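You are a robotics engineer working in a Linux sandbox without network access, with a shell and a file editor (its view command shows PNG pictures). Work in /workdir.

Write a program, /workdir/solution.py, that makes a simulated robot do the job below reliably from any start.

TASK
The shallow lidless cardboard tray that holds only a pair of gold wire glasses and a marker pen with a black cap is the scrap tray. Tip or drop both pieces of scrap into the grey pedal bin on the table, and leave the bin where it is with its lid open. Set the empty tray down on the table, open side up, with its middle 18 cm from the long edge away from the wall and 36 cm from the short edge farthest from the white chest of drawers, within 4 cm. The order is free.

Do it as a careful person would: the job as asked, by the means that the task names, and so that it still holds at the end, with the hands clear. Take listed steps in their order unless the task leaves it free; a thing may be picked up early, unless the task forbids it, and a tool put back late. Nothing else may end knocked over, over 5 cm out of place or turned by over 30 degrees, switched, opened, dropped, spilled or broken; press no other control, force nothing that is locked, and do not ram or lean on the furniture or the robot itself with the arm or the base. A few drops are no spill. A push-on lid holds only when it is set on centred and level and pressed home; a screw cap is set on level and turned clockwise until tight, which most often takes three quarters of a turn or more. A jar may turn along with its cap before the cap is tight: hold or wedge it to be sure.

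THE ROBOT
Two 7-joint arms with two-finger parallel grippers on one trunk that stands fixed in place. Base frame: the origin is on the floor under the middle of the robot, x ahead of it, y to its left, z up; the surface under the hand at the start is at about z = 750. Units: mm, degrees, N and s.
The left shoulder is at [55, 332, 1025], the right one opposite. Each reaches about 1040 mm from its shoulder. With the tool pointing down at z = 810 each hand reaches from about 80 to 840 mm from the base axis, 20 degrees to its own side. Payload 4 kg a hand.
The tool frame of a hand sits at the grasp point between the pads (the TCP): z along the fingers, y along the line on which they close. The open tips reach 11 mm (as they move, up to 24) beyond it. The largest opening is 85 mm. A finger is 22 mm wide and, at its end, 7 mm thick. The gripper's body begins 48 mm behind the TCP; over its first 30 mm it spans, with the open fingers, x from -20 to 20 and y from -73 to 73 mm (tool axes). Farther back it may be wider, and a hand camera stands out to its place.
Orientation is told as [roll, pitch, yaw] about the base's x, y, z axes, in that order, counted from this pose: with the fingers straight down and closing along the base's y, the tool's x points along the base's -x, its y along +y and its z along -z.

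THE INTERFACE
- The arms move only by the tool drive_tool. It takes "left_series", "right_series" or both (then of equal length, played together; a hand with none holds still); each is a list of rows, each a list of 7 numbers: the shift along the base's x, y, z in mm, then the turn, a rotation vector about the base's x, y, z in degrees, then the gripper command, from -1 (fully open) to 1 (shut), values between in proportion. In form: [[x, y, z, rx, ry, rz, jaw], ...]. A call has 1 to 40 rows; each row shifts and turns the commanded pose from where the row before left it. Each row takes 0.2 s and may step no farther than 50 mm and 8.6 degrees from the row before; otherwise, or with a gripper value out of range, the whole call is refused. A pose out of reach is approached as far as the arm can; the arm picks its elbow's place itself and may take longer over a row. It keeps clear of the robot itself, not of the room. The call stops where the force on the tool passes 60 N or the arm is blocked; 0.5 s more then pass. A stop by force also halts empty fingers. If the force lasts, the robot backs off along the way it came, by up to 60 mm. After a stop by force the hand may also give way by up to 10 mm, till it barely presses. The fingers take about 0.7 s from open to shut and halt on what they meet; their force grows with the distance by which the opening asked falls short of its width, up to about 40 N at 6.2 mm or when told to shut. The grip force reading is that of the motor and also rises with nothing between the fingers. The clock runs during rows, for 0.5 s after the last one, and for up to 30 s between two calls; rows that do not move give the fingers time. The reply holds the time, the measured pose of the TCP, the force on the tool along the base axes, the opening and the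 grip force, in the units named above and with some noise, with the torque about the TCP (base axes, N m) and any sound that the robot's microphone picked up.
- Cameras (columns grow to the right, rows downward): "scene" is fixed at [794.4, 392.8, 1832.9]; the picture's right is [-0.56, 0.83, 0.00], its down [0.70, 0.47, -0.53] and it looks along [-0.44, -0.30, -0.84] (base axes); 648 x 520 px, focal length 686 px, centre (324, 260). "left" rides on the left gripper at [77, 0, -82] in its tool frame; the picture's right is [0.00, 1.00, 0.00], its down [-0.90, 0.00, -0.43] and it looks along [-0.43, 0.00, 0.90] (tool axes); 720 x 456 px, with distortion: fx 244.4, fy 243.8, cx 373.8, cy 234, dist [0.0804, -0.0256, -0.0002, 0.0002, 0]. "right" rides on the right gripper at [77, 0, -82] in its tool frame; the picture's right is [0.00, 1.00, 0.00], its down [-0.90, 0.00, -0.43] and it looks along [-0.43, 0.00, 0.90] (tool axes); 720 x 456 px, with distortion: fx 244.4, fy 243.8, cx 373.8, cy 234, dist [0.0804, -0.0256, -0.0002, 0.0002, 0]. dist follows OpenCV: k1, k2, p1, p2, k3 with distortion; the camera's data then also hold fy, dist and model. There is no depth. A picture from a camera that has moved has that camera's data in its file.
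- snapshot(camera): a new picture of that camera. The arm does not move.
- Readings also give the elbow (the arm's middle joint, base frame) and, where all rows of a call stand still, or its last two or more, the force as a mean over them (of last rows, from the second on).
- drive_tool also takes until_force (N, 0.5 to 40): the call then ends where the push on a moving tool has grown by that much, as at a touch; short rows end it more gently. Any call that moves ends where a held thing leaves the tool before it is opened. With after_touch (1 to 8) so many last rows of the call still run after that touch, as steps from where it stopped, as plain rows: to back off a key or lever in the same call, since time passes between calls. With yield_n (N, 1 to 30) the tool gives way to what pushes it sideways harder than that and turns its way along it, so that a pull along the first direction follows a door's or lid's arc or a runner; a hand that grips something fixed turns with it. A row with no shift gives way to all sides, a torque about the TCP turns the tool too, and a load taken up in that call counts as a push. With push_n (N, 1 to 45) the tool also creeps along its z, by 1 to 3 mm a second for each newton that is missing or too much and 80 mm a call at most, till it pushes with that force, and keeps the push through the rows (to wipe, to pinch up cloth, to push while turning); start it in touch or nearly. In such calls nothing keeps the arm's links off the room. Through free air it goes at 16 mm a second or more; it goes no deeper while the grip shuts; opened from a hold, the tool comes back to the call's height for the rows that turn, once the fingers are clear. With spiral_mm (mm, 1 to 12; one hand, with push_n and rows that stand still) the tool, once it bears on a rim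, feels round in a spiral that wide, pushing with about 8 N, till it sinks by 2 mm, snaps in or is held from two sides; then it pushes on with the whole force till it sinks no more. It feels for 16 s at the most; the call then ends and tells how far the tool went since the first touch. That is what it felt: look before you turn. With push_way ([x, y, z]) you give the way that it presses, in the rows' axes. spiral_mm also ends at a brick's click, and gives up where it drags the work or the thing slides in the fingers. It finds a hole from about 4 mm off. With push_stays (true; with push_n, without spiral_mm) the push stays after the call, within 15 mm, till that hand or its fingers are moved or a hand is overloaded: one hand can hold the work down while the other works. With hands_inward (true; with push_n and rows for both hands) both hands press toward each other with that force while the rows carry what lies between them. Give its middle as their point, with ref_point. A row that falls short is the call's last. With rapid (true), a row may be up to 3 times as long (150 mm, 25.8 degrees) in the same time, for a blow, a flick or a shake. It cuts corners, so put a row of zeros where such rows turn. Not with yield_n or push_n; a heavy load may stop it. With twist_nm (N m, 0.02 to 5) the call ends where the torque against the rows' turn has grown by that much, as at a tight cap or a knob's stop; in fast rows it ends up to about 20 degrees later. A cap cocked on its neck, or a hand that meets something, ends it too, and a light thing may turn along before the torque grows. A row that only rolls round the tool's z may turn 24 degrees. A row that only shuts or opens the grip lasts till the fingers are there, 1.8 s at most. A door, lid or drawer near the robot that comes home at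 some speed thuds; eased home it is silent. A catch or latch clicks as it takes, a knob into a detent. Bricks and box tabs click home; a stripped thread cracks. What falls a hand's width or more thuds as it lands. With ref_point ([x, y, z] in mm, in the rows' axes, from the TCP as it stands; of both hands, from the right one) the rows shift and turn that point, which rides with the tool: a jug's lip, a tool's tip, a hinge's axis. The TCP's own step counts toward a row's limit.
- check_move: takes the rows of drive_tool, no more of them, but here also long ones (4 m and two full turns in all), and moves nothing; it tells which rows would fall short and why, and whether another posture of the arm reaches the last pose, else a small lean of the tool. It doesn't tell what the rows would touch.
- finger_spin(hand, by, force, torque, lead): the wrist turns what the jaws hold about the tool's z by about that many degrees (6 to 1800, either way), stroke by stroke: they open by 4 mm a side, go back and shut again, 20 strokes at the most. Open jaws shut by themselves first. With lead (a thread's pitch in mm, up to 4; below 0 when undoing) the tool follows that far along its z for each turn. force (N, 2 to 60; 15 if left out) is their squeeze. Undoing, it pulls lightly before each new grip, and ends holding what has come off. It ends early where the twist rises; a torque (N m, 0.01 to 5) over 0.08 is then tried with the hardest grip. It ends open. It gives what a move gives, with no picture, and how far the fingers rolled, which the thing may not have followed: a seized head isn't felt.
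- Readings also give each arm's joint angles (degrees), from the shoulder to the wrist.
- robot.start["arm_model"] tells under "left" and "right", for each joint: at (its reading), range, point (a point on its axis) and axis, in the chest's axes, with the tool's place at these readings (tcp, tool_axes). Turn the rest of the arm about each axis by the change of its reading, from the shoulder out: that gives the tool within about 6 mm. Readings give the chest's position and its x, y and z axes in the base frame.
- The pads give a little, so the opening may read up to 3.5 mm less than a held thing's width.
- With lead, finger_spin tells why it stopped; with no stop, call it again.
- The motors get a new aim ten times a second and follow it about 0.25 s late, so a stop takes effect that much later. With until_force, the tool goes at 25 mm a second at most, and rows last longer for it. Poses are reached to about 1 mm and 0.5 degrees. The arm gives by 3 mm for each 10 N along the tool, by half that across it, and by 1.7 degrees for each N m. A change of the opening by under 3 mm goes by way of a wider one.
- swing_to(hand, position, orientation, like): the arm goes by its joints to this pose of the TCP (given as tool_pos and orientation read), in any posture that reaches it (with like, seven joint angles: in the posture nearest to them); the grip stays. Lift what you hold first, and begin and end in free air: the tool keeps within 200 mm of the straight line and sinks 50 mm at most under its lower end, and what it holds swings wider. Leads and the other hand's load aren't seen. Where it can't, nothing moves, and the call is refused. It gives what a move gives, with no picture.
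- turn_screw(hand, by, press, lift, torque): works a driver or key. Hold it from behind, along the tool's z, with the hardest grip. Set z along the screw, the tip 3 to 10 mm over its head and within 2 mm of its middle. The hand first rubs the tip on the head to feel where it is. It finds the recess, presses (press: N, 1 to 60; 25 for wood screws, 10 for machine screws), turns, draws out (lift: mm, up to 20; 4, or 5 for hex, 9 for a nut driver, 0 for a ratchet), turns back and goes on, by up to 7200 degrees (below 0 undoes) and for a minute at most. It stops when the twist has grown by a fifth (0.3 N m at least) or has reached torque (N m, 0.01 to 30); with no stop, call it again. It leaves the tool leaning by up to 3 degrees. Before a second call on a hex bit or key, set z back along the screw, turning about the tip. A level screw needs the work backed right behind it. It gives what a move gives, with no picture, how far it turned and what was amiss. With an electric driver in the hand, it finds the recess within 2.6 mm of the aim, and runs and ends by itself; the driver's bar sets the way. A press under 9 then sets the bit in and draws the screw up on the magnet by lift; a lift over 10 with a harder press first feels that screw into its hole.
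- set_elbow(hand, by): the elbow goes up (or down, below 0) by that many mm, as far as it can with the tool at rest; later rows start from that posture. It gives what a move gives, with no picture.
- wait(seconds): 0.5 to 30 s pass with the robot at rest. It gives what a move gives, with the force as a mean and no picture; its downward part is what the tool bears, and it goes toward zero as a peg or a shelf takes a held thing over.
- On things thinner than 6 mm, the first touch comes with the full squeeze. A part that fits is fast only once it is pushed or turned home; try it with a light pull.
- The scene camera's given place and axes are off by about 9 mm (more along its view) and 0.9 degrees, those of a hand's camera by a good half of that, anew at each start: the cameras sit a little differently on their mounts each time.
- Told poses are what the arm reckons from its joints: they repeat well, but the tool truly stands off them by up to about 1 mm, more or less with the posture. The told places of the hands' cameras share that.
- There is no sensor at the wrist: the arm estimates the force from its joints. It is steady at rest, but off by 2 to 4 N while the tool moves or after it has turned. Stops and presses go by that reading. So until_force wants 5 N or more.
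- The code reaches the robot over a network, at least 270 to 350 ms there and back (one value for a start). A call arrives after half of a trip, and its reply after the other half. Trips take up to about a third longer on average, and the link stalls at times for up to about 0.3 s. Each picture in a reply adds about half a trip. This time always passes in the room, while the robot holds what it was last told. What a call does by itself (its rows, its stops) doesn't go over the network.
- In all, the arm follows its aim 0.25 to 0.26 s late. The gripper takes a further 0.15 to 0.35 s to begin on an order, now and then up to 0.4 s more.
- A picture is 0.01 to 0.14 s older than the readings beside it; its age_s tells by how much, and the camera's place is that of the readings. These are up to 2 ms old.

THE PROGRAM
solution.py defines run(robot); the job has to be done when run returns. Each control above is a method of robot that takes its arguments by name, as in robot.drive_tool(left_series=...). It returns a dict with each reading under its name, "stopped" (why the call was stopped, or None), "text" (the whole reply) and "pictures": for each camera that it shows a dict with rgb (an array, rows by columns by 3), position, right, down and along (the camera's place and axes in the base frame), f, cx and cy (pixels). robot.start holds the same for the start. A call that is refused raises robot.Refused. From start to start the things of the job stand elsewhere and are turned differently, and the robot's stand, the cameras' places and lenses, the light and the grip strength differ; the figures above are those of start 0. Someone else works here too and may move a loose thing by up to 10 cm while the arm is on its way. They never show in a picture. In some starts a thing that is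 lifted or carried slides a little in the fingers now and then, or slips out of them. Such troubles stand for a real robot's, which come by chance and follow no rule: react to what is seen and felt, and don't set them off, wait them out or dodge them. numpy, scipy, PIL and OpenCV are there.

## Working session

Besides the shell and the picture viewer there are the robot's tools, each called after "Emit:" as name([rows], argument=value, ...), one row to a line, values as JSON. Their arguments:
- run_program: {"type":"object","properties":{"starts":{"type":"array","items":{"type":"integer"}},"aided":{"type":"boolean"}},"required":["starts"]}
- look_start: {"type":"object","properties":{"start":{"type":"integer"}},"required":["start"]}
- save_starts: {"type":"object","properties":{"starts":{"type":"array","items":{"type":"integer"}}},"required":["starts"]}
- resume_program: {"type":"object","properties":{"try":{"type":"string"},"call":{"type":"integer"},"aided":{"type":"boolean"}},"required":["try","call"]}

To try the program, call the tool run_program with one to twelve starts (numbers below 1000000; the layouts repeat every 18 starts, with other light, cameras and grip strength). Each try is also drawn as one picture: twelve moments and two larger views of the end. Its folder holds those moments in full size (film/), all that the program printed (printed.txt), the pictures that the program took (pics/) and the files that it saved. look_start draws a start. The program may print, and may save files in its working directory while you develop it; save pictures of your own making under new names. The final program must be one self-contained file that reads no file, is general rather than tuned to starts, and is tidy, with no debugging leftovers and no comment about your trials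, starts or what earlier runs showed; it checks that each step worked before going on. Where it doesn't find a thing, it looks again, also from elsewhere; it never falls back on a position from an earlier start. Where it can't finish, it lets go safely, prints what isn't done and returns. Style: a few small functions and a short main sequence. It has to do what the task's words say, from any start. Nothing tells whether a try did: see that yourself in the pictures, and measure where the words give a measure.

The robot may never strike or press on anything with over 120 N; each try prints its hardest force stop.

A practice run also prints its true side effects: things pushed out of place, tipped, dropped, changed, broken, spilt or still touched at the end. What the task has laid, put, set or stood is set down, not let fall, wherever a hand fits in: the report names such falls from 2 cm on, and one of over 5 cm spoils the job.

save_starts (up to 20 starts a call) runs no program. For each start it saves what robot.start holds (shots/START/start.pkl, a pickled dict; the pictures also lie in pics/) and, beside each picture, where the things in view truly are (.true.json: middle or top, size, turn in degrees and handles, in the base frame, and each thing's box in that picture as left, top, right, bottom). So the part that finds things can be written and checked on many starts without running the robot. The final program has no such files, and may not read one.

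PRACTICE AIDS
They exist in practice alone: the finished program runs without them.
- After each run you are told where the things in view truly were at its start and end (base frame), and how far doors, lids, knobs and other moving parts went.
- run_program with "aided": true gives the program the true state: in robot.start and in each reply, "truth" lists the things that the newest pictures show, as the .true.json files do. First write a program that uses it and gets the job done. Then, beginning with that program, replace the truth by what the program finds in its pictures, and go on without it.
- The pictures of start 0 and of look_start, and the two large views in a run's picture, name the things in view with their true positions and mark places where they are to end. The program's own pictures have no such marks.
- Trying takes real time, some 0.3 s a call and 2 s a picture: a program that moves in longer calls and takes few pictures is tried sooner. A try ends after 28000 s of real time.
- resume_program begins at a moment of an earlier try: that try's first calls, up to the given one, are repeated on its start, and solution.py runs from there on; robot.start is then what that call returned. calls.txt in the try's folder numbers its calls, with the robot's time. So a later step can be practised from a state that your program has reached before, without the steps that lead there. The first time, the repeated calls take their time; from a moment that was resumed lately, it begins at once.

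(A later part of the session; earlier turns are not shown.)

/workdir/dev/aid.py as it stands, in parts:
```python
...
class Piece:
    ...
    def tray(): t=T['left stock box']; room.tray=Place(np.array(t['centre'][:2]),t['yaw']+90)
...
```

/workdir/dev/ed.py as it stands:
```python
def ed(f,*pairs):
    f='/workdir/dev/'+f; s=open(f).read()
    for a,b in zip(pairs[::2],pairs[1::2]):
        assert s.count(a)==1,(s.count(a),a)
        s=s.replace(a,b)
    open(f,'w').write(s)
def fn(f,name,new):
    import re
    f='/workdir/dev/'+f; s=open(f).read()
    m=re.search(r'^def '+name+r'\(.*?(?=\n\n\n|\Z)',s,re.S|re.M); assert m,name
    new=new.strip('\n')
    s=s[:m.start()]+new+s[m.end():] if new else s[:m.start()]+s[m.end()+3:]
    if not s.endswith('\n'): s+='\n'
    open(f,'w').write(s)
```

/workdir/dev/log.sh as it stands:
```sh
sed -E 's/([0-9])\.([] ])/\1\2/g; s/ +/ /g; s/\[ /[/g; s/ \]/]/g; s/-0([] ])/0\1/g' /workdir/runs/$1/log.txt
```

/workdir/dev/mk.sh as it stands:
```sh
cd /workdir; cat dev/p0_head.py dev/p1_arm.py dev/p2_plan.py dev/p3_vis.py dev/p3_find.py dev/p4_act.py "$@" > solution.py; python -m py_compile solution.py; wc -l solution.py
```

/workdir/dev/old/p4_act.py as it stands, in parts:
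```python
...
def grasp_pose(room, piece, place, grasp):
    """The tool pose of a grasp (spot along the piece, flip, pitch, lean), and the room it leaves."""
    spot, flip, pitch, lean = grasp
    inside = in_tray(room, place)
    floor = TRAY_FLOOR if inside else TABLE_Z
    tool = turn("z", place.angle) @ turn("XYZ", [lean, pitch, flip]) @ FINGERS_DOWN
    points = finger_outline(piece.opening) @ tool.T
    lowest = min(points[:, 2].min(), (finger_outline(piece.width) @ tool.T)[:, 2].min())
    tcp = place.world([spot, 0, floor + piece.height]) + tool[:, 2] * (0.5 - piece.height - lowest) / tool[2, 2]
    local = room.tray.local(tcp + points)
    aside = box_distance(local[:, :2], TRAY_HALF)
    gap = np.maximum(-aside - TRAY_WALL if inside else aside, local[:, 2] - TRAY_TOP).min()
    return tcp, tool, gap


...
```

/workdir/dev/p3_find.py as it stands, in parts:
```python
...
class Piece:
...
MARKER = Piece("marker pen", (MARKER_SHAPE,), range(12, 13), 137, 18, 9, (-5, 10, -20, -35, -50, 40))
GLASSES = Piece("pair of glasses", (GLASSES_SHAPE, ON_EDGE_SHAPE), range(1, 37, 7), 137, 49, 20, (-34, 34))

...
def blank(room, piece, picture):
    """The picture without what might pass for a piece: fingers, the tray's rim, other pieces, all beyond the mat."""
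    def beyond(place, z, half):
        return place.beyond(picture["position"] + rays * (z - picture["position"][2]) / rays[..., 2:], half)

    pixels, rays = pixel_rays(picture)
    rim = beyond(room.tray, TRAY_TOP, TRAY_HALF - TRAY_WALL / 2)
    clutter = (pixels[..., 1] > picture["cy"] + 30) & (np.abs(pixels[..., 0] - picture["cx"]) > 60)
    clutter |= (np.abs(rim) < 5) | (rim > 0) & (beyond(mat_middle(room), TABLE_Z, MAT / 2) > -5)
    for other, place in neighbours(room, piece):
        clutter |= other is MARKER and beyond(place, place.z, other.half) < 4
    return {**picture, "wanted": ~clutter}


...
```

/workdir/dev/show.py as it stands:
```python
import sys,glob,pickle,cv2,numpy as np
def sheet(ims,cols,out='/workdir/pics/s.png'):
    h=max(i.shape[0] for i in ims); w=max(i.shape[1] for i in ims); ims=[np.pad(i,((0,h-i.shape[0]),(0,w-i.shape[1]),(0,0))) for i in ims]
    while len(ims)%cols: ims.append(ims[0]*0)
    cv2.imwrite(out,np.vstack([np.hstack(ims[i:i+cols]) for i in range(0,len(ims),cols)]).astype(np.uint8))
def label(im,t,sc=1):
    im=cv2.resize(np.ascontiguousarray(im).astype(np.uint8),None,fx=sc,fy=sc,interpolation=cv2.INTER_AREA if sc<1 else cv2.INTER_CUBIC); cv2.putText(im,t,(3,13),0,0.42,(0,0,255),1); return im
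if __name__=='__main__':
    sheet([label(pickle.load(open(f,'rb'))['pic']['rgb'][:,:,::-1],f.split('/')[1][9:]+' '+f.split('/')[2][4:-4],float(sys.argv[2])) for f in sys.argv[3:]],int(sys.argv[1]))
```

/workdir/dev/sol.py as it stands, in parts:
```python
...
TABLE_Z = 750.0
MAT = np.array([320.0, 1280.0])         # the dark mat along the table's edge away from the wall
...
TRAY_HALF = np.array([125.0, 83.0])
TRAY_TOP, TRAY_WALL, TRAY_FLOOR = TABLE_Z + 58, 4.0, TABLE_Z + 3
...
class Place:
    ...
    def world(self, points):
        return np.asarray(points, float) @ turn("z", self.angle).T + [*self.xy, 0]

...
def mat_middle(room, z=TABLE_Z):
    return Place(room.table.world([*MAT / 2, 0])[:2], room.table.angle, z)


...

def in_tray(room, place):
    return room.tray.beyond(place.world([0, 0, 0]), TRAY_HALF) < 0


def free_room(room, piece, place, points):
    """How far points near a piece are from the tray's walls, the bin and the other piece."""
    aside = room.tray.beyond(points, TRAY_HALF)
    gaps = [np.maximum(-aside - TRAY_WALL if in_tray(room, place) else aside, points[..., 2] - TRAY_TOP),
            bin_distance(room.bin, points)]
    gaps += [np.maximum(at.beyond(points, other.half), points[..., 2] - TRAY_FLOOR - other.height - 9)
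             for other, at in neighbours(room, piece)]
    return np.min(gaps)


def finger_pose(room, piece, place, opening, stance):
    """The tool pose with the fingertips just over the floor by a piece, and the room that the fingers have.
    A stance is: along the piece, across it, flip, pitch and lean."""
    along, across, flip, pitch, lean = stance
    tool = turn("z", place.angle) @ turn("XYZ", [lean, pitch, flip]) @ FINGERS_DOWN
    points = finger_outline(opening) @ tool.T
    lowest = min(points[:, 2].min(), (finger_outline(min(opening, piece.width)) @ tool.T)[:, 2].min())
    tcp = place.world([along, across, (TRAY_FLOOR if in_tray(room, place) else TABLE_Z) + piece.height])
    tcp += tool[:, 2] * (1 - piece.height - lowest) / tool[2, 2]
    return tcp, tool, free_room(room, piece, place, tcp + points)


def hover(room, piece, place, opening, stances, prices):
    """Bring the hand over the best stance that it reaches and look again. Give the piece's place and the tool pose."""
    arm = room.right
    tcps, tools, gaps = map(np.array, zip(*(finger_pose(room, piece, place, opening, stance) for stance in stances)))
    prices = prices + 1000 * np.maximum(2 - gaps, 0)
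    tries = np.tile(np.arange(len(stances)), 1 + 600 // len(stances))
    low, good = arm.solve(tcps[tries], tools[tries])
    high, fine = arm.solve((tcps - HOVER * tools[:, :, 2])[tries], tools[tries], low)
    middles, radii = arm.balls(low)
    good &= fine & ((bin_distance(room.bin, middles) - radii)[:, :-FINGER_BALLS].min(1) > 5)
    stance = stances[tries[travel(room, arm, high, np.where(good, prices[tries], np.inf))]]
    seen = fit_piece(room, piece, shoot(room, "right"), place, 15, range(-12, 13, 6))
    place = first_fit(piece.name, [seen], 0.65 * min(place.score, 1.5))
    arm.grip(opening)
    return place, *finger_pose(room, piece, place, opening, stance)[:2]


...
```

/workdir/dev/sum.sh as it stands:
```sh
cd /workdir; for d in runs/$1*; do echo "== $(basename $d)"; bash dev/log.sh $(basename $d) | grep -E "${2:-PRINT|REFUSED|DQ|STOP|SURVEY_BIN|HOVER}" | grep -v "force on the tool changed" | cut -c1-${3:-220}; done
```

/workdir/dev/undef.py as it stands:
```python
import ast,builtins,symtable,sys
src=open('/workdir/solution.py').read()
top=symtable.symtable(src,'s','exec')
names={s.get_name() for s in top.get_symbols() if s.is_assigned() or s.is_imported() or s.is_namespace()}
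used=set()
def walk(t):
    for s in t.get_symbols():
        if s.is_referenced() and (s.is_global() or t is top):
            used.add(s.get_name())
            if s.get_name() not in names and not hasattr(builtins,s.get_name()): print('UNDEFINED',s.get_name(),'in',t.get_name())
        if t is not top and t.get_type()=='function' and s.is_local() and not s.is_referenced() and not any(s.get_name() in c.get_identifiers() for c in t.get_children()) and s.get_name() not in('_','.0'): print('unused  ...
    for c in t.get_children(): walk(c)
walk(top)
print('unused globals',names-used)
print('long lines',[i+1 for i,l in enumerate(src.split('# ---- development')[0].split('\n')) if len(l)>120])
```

Emit:
run_program(starts=[126,137,128,144], aided=true)

```text
start 126: the program ran to its end; ended at 525 s after 181 calls; force stops 0; side effects: glasses on the floor; picture: runs/014_start126/film.png
truly, at the start (base frame, mm): gold wire glasses middle [417.0, -52.0, 766.0], turned -90.0 degrees; marker pen middle [575.0, -64.0, 762.0], turned -93.0 degrees; left stock box middle [480.0, -50.0, 779.0], turned -90.0 degrees; packing table top [745.0, 50.0, 750.0], turned -90.0 degrees; pedal bin lid middle [618.0, 315.0, 1224.0], turned to 94.0 degrees (shut 0.0, open 94.0); pedal bin middle [474.0, 280.0, 922.0], turned -76.0 degrees; pedal middle [328.0, 244.0, 789.0], turned to -0.0 degrees (shut 0.0, open 6.0)
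truly, at the end (base frame, mm): gold wire glasses middle [86.0, -462.0, 13.0], turned -62.0 degrees; marker pen middle [482.0, -23.0, 762.0], turned 129.0 degrees; left stock box middle [478.0, -50.0, 779.0], turned -90.0 degrees; packing table top [745.0, 50.0, 750.0], turned -90.0 degrees; pedal bin lid middle [618.0, 315.0, 1224.0], turned to 94.0 degrees (shut 0.0, open 94.0); marker cap middle [523.0, 10.0, 762.0], turned 129.0 degrees; left temple arm middle [700.0, -109.0, 779.0], turned to -0.0 degrees (shut 85.0, open 0.0)
truly, parts that move: pedal bin lid turns from 0 (shut) to 94 (open) degrees: 94 at the start, 94 to 94 on the way, 94 at the end; pedal turns from 0 (shut) to 6 (open) degrees: -0 at the start, -0 to -0 on the way, -0 at the end; right temple arm turns from 88 (shut) to 0 (open) degrees: 87.6 at the start, 0 to 87.7 on the way, 0 at the end; left temple arm turns from 85 (shut) to 0 (open) degrees: 85 at the start, -0 to 85 on the way, -0 at the end; left temple arm turns from 85 (shut) to 0 (open) degrees: 85 at the start, 85 to 85 on the way, 85 at the end; left temple arm turns from 85 (shut) to 0 (open) degrees: -0 at the start, -0 to -0 on the way, -0 at the end; right temple arm turns from 88 (shut) to 0 (open) degrees: 87.6 at the start, 87.6 to 87.7 on the way, 87.7 at the end; corner tab turns from 0 (shut) to 90 (open) degrees: 0 at the start, 0 to 0 on the way, 0 at the end

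start 137: the program ran to its end; ended at 940 s after 315 calls; force stops 0; side effects: none; picture: runs/014_start137/film.png
truly, at the start (base frame, mm): gold wire glasses middle [467.0, -2.0, 766.0], turned -90.0 degrees; marker pen middle [625.0, -14.0, 762.0], turned -93.0 degrees; left stock box middle [530.0, 0.0, 779.0], turned -90.0 degrees; packing table top [795.0, 100.0, 750.0], turned -90.0 degrees; pedal bin lid middle [460.0, 489.0, 1224.0], turned to 94.0 degrees (shut 0.0, open 94.0); pedal bin middle [476.0, 342.0, 922.0], turned 6.0 degrees; pedal middle [493.0, 193.0, 789.0], turned to -0.0 degrees (shut 0.0, open 6.0)
truly, at the end (base frame, mm): gold wire glasses middle [466.0, -74.0, 798.0], turned -93.0 degrees; bin top [476.0, 342.0, 774.0], turned 6.0 degrees; marker pen middle [655.0, -174.0, 759.0], turned 160.0 degrees; left stock box middle [525.0, 5.0, 779.0], turned -90.0 degrees; packing table top [795.0, 100.0, 750.0], turned -90.0 degrees; pedal bin middle [476.0, 342.0, 922.0], turned 6.0 degrees; pedal middle [493.0, 193.0, 789.0], turned to -0.0 degrees (shut 0.0, open 6.0); pedal bin lid middle [460.0, 489.0, 1224.0], turned to 94.0 degrees (shut 0.0, open 94.0); corner tab middle [754.0, 312.0, 805.0], turned to 0.0 degrees (shut 0.0, open 90.0); box near end wall middle [746.0, 266.0, 806.0], turned to 3.0 degrees (shut 0.0, open 90.0); lid ear middle [762.0, 357.0, 804.0], turned to 0.0 degrees (shut 0.0, open 90.0); corner tab middle [741.0, 219.0, 807.0], turned to 5.0 degrees (shut 0.0, open 90.0); tuck flap middle [825.0, 520.0, 843.0], turned to 90.0 degrees (shut 0.0, open 105.0); stiff box blank middle [847.0, 291.0, 799.0], turned -98.0 degrees; box front wall middle [825.0, 474.0, 768.0], turned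 to 90.0 degrees (shut 0.0, open 90.0); box back wall middle [851.0, 299.0, 805.0], turned to -0.0 degrees (shut 0.0, open 90.0)
truly, parts that move: pedal bin lid turns from 0 (shut) to 94 (open) degrees: 94 at the start, 94 to 94 on the way, 94 at the end; pedal turns from 0 (shut) to 6 (open) degrees: -0 at the start, -0 to -0 on the way, -0 at the end; right temple arm turns from 88 (shut) to 0 (open) degrees: 87.6 at the start, 0 to 87.7 on the way, 87.7 at the end; left temple arm turns from 85 (shut) to 0 (open) degrees: 85 at the start, 85 to 85 on the way, 85 at the end; left temple arm turns from 85 (shut) to 0 (open) degrees: -0 at the start, -0 to -0 on the way, -0 at the end; right temple arm turns from 88 (shut) to 0 (open) degrees: 87.6 at the start, 87.6 to 87.6 on the way, 87.6 at the end; corner tab turns from 0 (shut) to 90 (open) degrees: 0 at the start, 0 to 0 on the way, 0 at the end; corner tab turns from 0 (shut) to 90 (open) degrees: 5 at the start, 0 to 5 on the way, 5 at the end

start 128: the program ran to its end; ended at 642 s after 233 calls; force stops 0; side effects: none; picture: runs/014_start128/film.png
truly, at the start (base frame, mm): gold wire glasses middle [617.0, -152.0, 766.0], turned -90.0 degrees; marker pen middle [775.0, -164.0, 762.0], turned -93.0 degrees; left stock box middle [680.0, -150.0, 779.0], turned -90.0 degrees; packing table top [945.0, -50.0, 750.0], turned -90.0 degrees; pedal bin lid middle [589.0, 364.0, 1224.0], turned to 94.0 degrees (shut 0.0, open 94.0); pedal bin middle [608.0, 217.0, 922.0], turned 7.0 degrees
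truly, at the end (base frame, mm): gold wire glasses middle [723.0, -172.0, 783.0], turned -74.0 degrees; marker pen middle [642.0, -362.0, 759.0], turned -107.0 degrees; left stock box middle [682.0, -150.0, 779.0], turned -91.0 degrees; packing table top [945.0, -50.0, 750.0], turned -90.0 degrees; pedal bin lid middle [589.0, 364.0, 1224.0], turned to 94.0 degrees (shut 0.0, open 94.0); marker cap middle [637.0, -310.0, 759.0], turned -87.0 degrees; left temple arm middle [737.0, -172.0, 790.0], turned to 85.0 degrees (shut 85.0, open 0.0); right temple arm middle [730.0, -163.0, 789.0], turned to 87.6 degrees (shut 88.0, open 0.0); left temple arm middle [900.0, -209.0, 779.0], turned to -0.0 degrees (shut 85.0, open 0.0); right temple arm middle [998.0, -298.0, 780.0], turned to 0.0 degrees (shut 88.0, open 0.0); clear plastic bag middle [961.0, -437.0, 753.0], its own corners [[855.0, -402.0, 755.0], [864.0, -493.0, 751.0], [1073.0, -472.0, 751.0], [1064.0, -380.0, 755.0]], 100% lying open; clear plastic bag middle [963.0, -465.0, 758.0], its own corners [[853.0, -441.0, 759.0], [873.0, -530.0, 762.0], [1077.0, -488.0, 753.0], [1059.0, -398.0, 759.0]], 100% lying open; clear plastic bag middle [965.0, -463.0, 755.0], its own corners [[854.0, -458.0, 754.0], [888.0, -542.0, 764.0], [1082.0, -468.0, 753.0], [1050.0, -382.0, 759.0]], 100% lying open
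truly, parts that move: pedal bin lid turns from 0 (shut) to 94 (open) degrees: 94 at the start, 94 to 94 on the way, 94 at the end; left temple arm turns from 85 (shut) to 0 (open) degrees: 85 at the start, 85 to 85 on the way, 85 at the end; right temple arm turns from 88 (shut) to 0 (open) degrees: 87.6 at the start, 87.5 to 87.7 on the way, 87.7 at the end; right temple arm turns from 88 (shut) to 0 (open) degrees: 87.6 at the start, 87.6 to 87.6 on the way, 87.6 at the end; left temple arm turns from 85 (shut) to 0 (open) degrees: 85 at the start, 85 to 85 on the way, 85 at the end; left temple arm turns from 85 (shut) to 0 (open) degrees: -0 at the start, -0 to -0 on the way, -0 at the end; pedal turns from 0 (shut) to 6 (open) degrees: -0 at the start, -0 to -0 on the way, -0 at the end; right temple arm turns from 88 (shut) to 0 (open) degrees: 0 at the start, 0 to 0 on the way, 0 at the end

start 144: the program ran to its end; ended at 662 s after 226 calls; force stops 0; side effects: none; picture: runs/014_start144/film.png
truly, at the start (base frame, mm): gold wire glasses middle [417.0, -52.0, 766.0], turned -90.0 degrees; marker pen middle [575.0, -64.0, 762.0], turned -93.0 degrees; left stock box middle [480.0, -50.0, 779.0], turned -90.0 degrees; pedal bin lid middle [618.0, 315.0, 1224.0], turned to 94.0 degrees (shut 0.0, open 94.0); pedal bin middle [474.0, 280.0, 922.0], turned -76.0 degrees; pedal middle [328.0, 244.0, 789.0], turned to -0.0 degrees (shut 0.0, open 6.0)
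truly, at the end (base frame, mm): gold wire glasses middle [405.0, -396.0, 763.0], turned -3.0 degrees; marker pen middle [400.0, -56.0, 762.0], turned -34.0 degrees; left stock box middle [457.0, -67.0, 779.0], turned -92.0 degrees; marker cap middle [429.0, -12.0, 762.0], turned -34.0 degrees; right temple arm middle [400.0, -386.0, 758.0], turned to 87.7 degrees (shut 88.0, open 0.0); left temple arm middle [409.0, -386.0, 752.0], turned to 85.0 degrees (shut 85.0, open 0.0); left temple arm middle [700.0, -109.0, 779.0], turned to -0.0 degrees (shut 85.0, open 0.0); pedal bin lid middle [618.0, 315.0, 1224.0], turned to 94.0 degrees (shut 0.0, open 94.0)
truly, parts that move: pedal bin lid turns from 0 (shut) to 94 (open) degrees: 94 at the start, 94 to 94 on the way, 94 at the end; pedal turns from 0 (shut) to 6 (open) degrees: -0 at the start, -0 to -0 on the way, -0 at the end; right temple arm turns from 88 (shut) to 0 (open) degrees: 87.6 at the start, 87.5 to 87.7 on the way, 87.7 at the end; left temple arm turns from 85 (shut) to 0 (open) degrees: 85 at the start, 84.7 to 85 on the way, 85 at the end; left temple arm turns from 85 (shut) to 0 (open) degrees: 85 at the start, 85 to 85 on the way, 85 at the end; left temple arm turns from 85 (shut) to 0 (open) degrees: -0 at the start, -0 to -0 on the way, -0 at the end; right temple arm turns from 88 (shut) to 0 (open) degrees: 87.6 at the start, 87.6 to 87.6 on the way, 87.6 at the end; corner tab turns from 0 (shut) to 90 (open) degrees: 0 at the start, 0 to 0 on the way, 0 at the end
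```

```bash
cd /workdir; bash dev/sum.sh 014 "REFUSED|DQ|PRINT|RESULT|HOVER open 0" 160
```

```text
== 014_start126
RESULT 0 pair o True 33s snap12 w47.7 G[417 -52 766 -90 5] M[575 -64 762 -93 90] T[480 -50 779 -90 0]
HOVER open 0 [0 -11 180 0 -20] gap 3.3
RESULT 1 marker True 68s snap14 w17.9 G[450 -73 766 -178 5] M[575 -64 762 -98 90] T[480 -50 779 -90 0]
RESULT 2 pair o True 31s snap18 w48.0 G[449 -75 766 -177 5] M[413 -43 776 -55 102] T[479 -50 779 -90 0]
RESULT 3 marker True 37s snap20 w17.9 G[554 -53 795 166 38] M[399 -47 762 -123 90] T[479 -50 779 -90 0]
RESULT 4 pair o True 43s snap22 w17.9 G[553 -53 795 166 38] M[483 -292 759 -57 90] T[478 -50 779 -90 0]
RESULT 5 marker True 36s snap25 w17.9 G[553 -53 795 166 38] M[471 -242 759 -155 90] T[478 -50 779 -90 0]
RESULT 6 pair o True 31s snap28 w48.0 G[518 -72 761 126 180] M[429 -65 762 -38 90] T[478 -50 779 -90 0]
RESULT 7 marker True 28s snap30 w17.9 G[458 -211 758 142 180] M[429 -65 762 -39 90] T[478 -50 779 -90 0]
RESULT 8 pair o True 49s snap32 w49.3 G[458 -211 758 142 180] M[456 -72 762 49 90] T[478 -50 779 -90 0]
RESULT 9 marker True 31s snap36 w17.9 G[86 -462 13 -62 5] M[456 -72 762 49 90] T[478 -50 779 -90 0]
== 014_start128
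RESULT 0 pair o True 33s snap14 w47.6 G[617 -152 766 -90 5] M[775 -164 762 -93 90] T[680 -150 779 -90 0]
HOVER open 0 [0 -11 180 0 -20] gap 3.5
RESULT 1 marker True 70s snap16 w18.0 G[596 -166 766 -77 5] M[775 -164 762 -91 90] T[680 -150 779 -90 0]
HOVER open 0 [-34 25 180 0 20] gap 2.3
PRINT pick: the fingers met something on the way down
PRINT pick: the fingers met something on the way down
PRINT pick: the fingers met something on the way down
RESULT 2 pair o False 115s snap20 w65.2 G[596 -166 766 -77 5] M[642 -153 762 -57 90] T[680 -150 779 -90 0]
HOVER open 0 [-34 0 180 0 5] gap -4.5
HOVER open 0 [0 6 180 0 5] gap 2.7
RESULT 3 marker True 96s snap28 w18.0 G[626 -156 766 -69 5] M[656 -147 762 -69 90] T[680 -150 779 -90 0]
RESULT 4 pair o True 38s snap34 w47.6 G[628 -154 766 -69 5] M[703 -166 762 180 90] T[682 -150 779 -90 0]
RESULT 5 marker True 26s snap36 w18.0 G[643 -172 766 -65 5] M[706 -163 762 -180 90] T[682 -150 779 -90 0]
RESULT 6 pair o True 30s snap38 w49.2 G[643 -172 766 -65 5] M[716 -166 762 179 90] T[682 -150 779 -90 0]
RESULT 7 marker True 31s snap40 w18.0 G[635 -134 775 -65 54] M[718 -164 762 -179 90] T[681 -149 779 -90 0]
RESULT 8 pair o True 33s snap42 w19.2 G[635 -134 775 -65 54] M[706 -317 759 -18 90] T[681 -149 779 -90 0]
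RESULT 9 marker True 39s snap44 w18.0 G[723 -172 783 -74 72] M[706 -317 759 -18 90] T[682 -150 779 -91 0]
== 014_start137
RESULT 0 pair o True 35s snap12 w47.7 G[467 -2 766 -90 5] M[625 -14 762 -93 90] T[530 0 779 -90 0]
HOVER open 0 [0 -11 180 0 -20] gap 3.3
RESULT 1 marker True 68s snap14 w18.1 G[486 -22 773 -17 62] M[625 -14 762 -96 90] T[530 0 779 -90 0]
HOVER open 0 [0 10 180 0 20] gap 24.8
RESULT 2 pair o True 182s snap18 w17.7 G[485 -22 773 -17 61] M[655 -174 759 160 90] T[529 0 779 -90 0]
PRINT pick: the marker pen is not to be seen
PRINT pick: the marker pen is not to be seen
PRINT pick: the marker pen is not to be seen
RESULT 3 marker False 202s snap30 w85.1 G[466 -70 798 -86 84] M[655 -174 759 160 90] T[533 9 779 -90 0]
HOVER open 0 [34 -36 180 0 0] gap -29.3
HOVER open 0 [34 15 180 0 20] gap 7.3
PRINT pick: the fingers met something on the way down
PRINT pick: the fingers met something on the way down
PRINT pick: the fingers met something on the way down
RESULT 4 pair o False 167s snap54 w65.2 G[466 -70 798 -86 84] M[655 -174 759 160 90] T[533 9 779 -90 0]
PRINT pick: the marker pen is not to be seen
PRINT pick: the marker pen is not to be seen
PRINT pick: the marker pen is not to be seen
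RESULT 5 marker False 207s snap64 w85.1 G[466 -74 798 -93 83] M[655 -174 759 160 90] T[525 5 779 -90 0]
== 014_start144
RESULT 0 pair o True 34s snap12 w47.5 G[417 -52 766 -90 5] M[575 -64 762 -93 90] T[480 -50 779 -90 0]
HOVER open 0 [0 -11 180 0 -20] gap 3.3
RESULT 1 marker True 70s snap14 w18.0 G[453 -76 766 -56 5] M[575 -64 762 -99 90] T[480 -51 779 -90 0]
RESULT 2 pair o True 26s snap18 w48.8 G[452 -76 766 -56 5] M[495 -232 759 -74 90] T[479 -50 779 -90 0]
RESULT 3 marker True 38s snap20 w18.0 G[460 -129 798 -79 82] M[495 -232 759 -74 90] T[479 -51 779 -90 0]
HOVER open 0 [0 -36 180 0 -5] gap -2.3
HOVER open 0 [0 -30 180 0 0] gap -4.5
PRINT pick: the fingers met something on the way down
RESULT 4 pair o True 98s snap24 w12.4 G[459 -129 798 -80 80] M[521 -51 762 -113 90] T[479 -51 779 -90 0]
RESULT 5 marker True 34s snap30 w18.0 G[525 -185 758 3 180] M[502 -66 762 -137 90] T[457 -72 779 -91 0]
HOVER open 0 [0 5 0 0 15] gap 2.4
RESULT 6 pair o True 102s snap32 w17.6 G[525 -183 758 3 180] M[414 -247 759 41 90] T[457 -72 779 -91 0]
RESULT 7 marker True 40s snap38 w18.0 G[520 -216 763 -19 5] M[414 -247 759 41 90] T[457 -72 779 -91 0]
RESULT 8 pair o True 43s snap41 w47.5 G[520 -216 763 -19 5] M[403 -261 759 8 90] T[457 -72 779 -91 0]
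RESULT 9 marker True 37s snap44 w18.0 G[405 -396 763 -3 5] M[403 -265 759 9 90] T[457 -67 779 -92 0]
```

```bash
cd /workdir; bash dev/log.sh 014_start137 | grep -A1 -E "snap 3[0-4] " | grep -v "^--"; bash dev/log.sh 014_start137 | grep -E "FIT_PIECE pair|snap (1[89]|2[0-9]) " | sed -n '5,32p' | tr '\n' ';' | sed 's/FIT_PIECE pair o//g'; python dev/show.py 2 0.7 runs/014_start137/snap3[12]_right.pkl runs/014_start137/snap18_right.pkl runs/014_start126/snap22_right.pkl
```

```text
 snap 30 right
FIT tray [532 10] 0.0 z808 s0.87
 snap 31 right
FIT_PIECE marker [447 -71] 344.6 z765 s0.49
 snap 32 right
FIT_PIECE marker [349 -55] 88.9 z765 s0.56
 snap 33 right
FIT_PIECE marker [638 -211] 252.4 z765 s0.63
 snap 34 right
FIT_PIECE marker [518 186] 7.9 z765 s0.57
 snap 18 right; [476 -23] 164.2 z758 s0.95; snap 19 right; [487 -51] 171.4 z798 s1.06; snap 20 right; [483 -22] 163.9 z784 s0.94; snap 21 right; [482 16] 166.1 z759 s0.96; snap 22 right; [506 11] 165.4 z772 s0.97; snap 23 right; [483 231] 4.9 z752 s0.73; snap 24 right; [488 -98] 0.4 z792 s0.70; snap 25 right; [491 222] 4.9 z776 s0.90; snap 26 right; [336 -318] 89.6 z746 s0.67; snap 27 right; [502 463] 171.4 z759 s0.67; snap 28 right; [631 -420] 88.9 z772 s0.71; snap 29 right; [497 16] 160.9 z781 s1.08; [458 -55] 86.2 z768 s1.17; [452 -60] 87.0 z752 s0.98; [462 -54] 84.0 z772 s1.27; [455 -53] 86.2 z760 s1.08;
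```

View /workdir/pics/s.png

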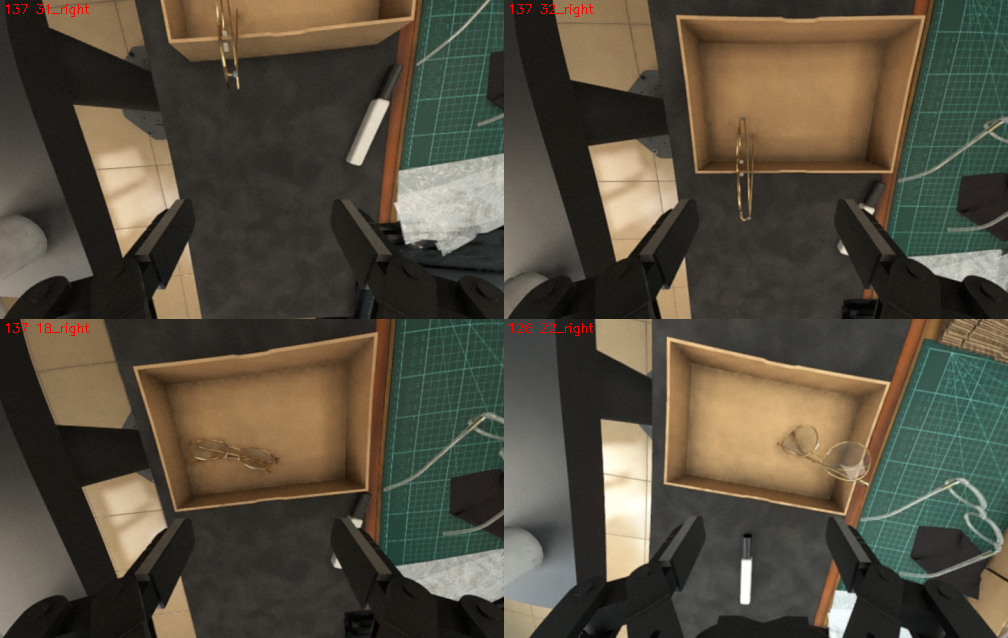

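```bash
cd /workdir/dev && python - <<'E'
from ed import *
ed('p3_find.py','''    clutter |= (np.abs(rim) < 5) | (rim > 0) & (beyond(mat_middle(room), TABLE_Z, MAT / 2) > -5)
''','''    off_mat = beyond(mat_middle(room), TABLE_Z, MAT / 2) > (40 if piece is MARKER else -5)
    clutter |= (np.abs(rim) < 5) | (rim > 0) & off_mat
''','(-34, 34))','(-34, 34, -44, 44))')
ed('p4_act.py','''    tcp = place.world([along, across, (TRAY_FLOOR if in_tray(room, place) else TABLE_Z) + piece.height])
''','''    inside = in_tray(room, place, along)
    tcp = place.world([along, across, (TRAY_FLOOR if inside else TABLE_Z) + piece.height])
''','free_room(room, piece, place, tcp + points)','free_room(room, piece, inside, tcp + points)','''def in_tray(room, place):
    return room.tray.beyond(place.world([0, 0, 0]), TRAY_HALF) < 0
''','''def in_tray(room, place, along=0):
    return room.tray.beyond(place.world([along, 0, 0]), TRAY_HALF) < 0
''','def free_room(room, piece, place, points):','def free_room(room, piece, inside, points):','if in_tray(room, place) else aside','if inside else aside',
'"""How far points near a piece are from the tray\'s walls, the bin and the other piece."""','"""How far points near a piece, inside the tray or outside, are from its walls, the bin and the other piece."""',
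'''    arm = room.right
    side = min((-1, 1), key=lambda side: free_room(room, piece, place, place''','''    arm, inside = room.right, in_tray(room, place)
    side = min((-1, 1), key=lambda side: free_room(room, piece, inside, place''')
E
cd ..; bash dev/mk.sh && python dev/undef.py | grep -v "unused local"; cp solution.py dev/sol.py; bash dev/mk.sh dev/dbg.py
```

```text
949 solution.py
unused globals {'run'}
long lines []
996 solution.py
```

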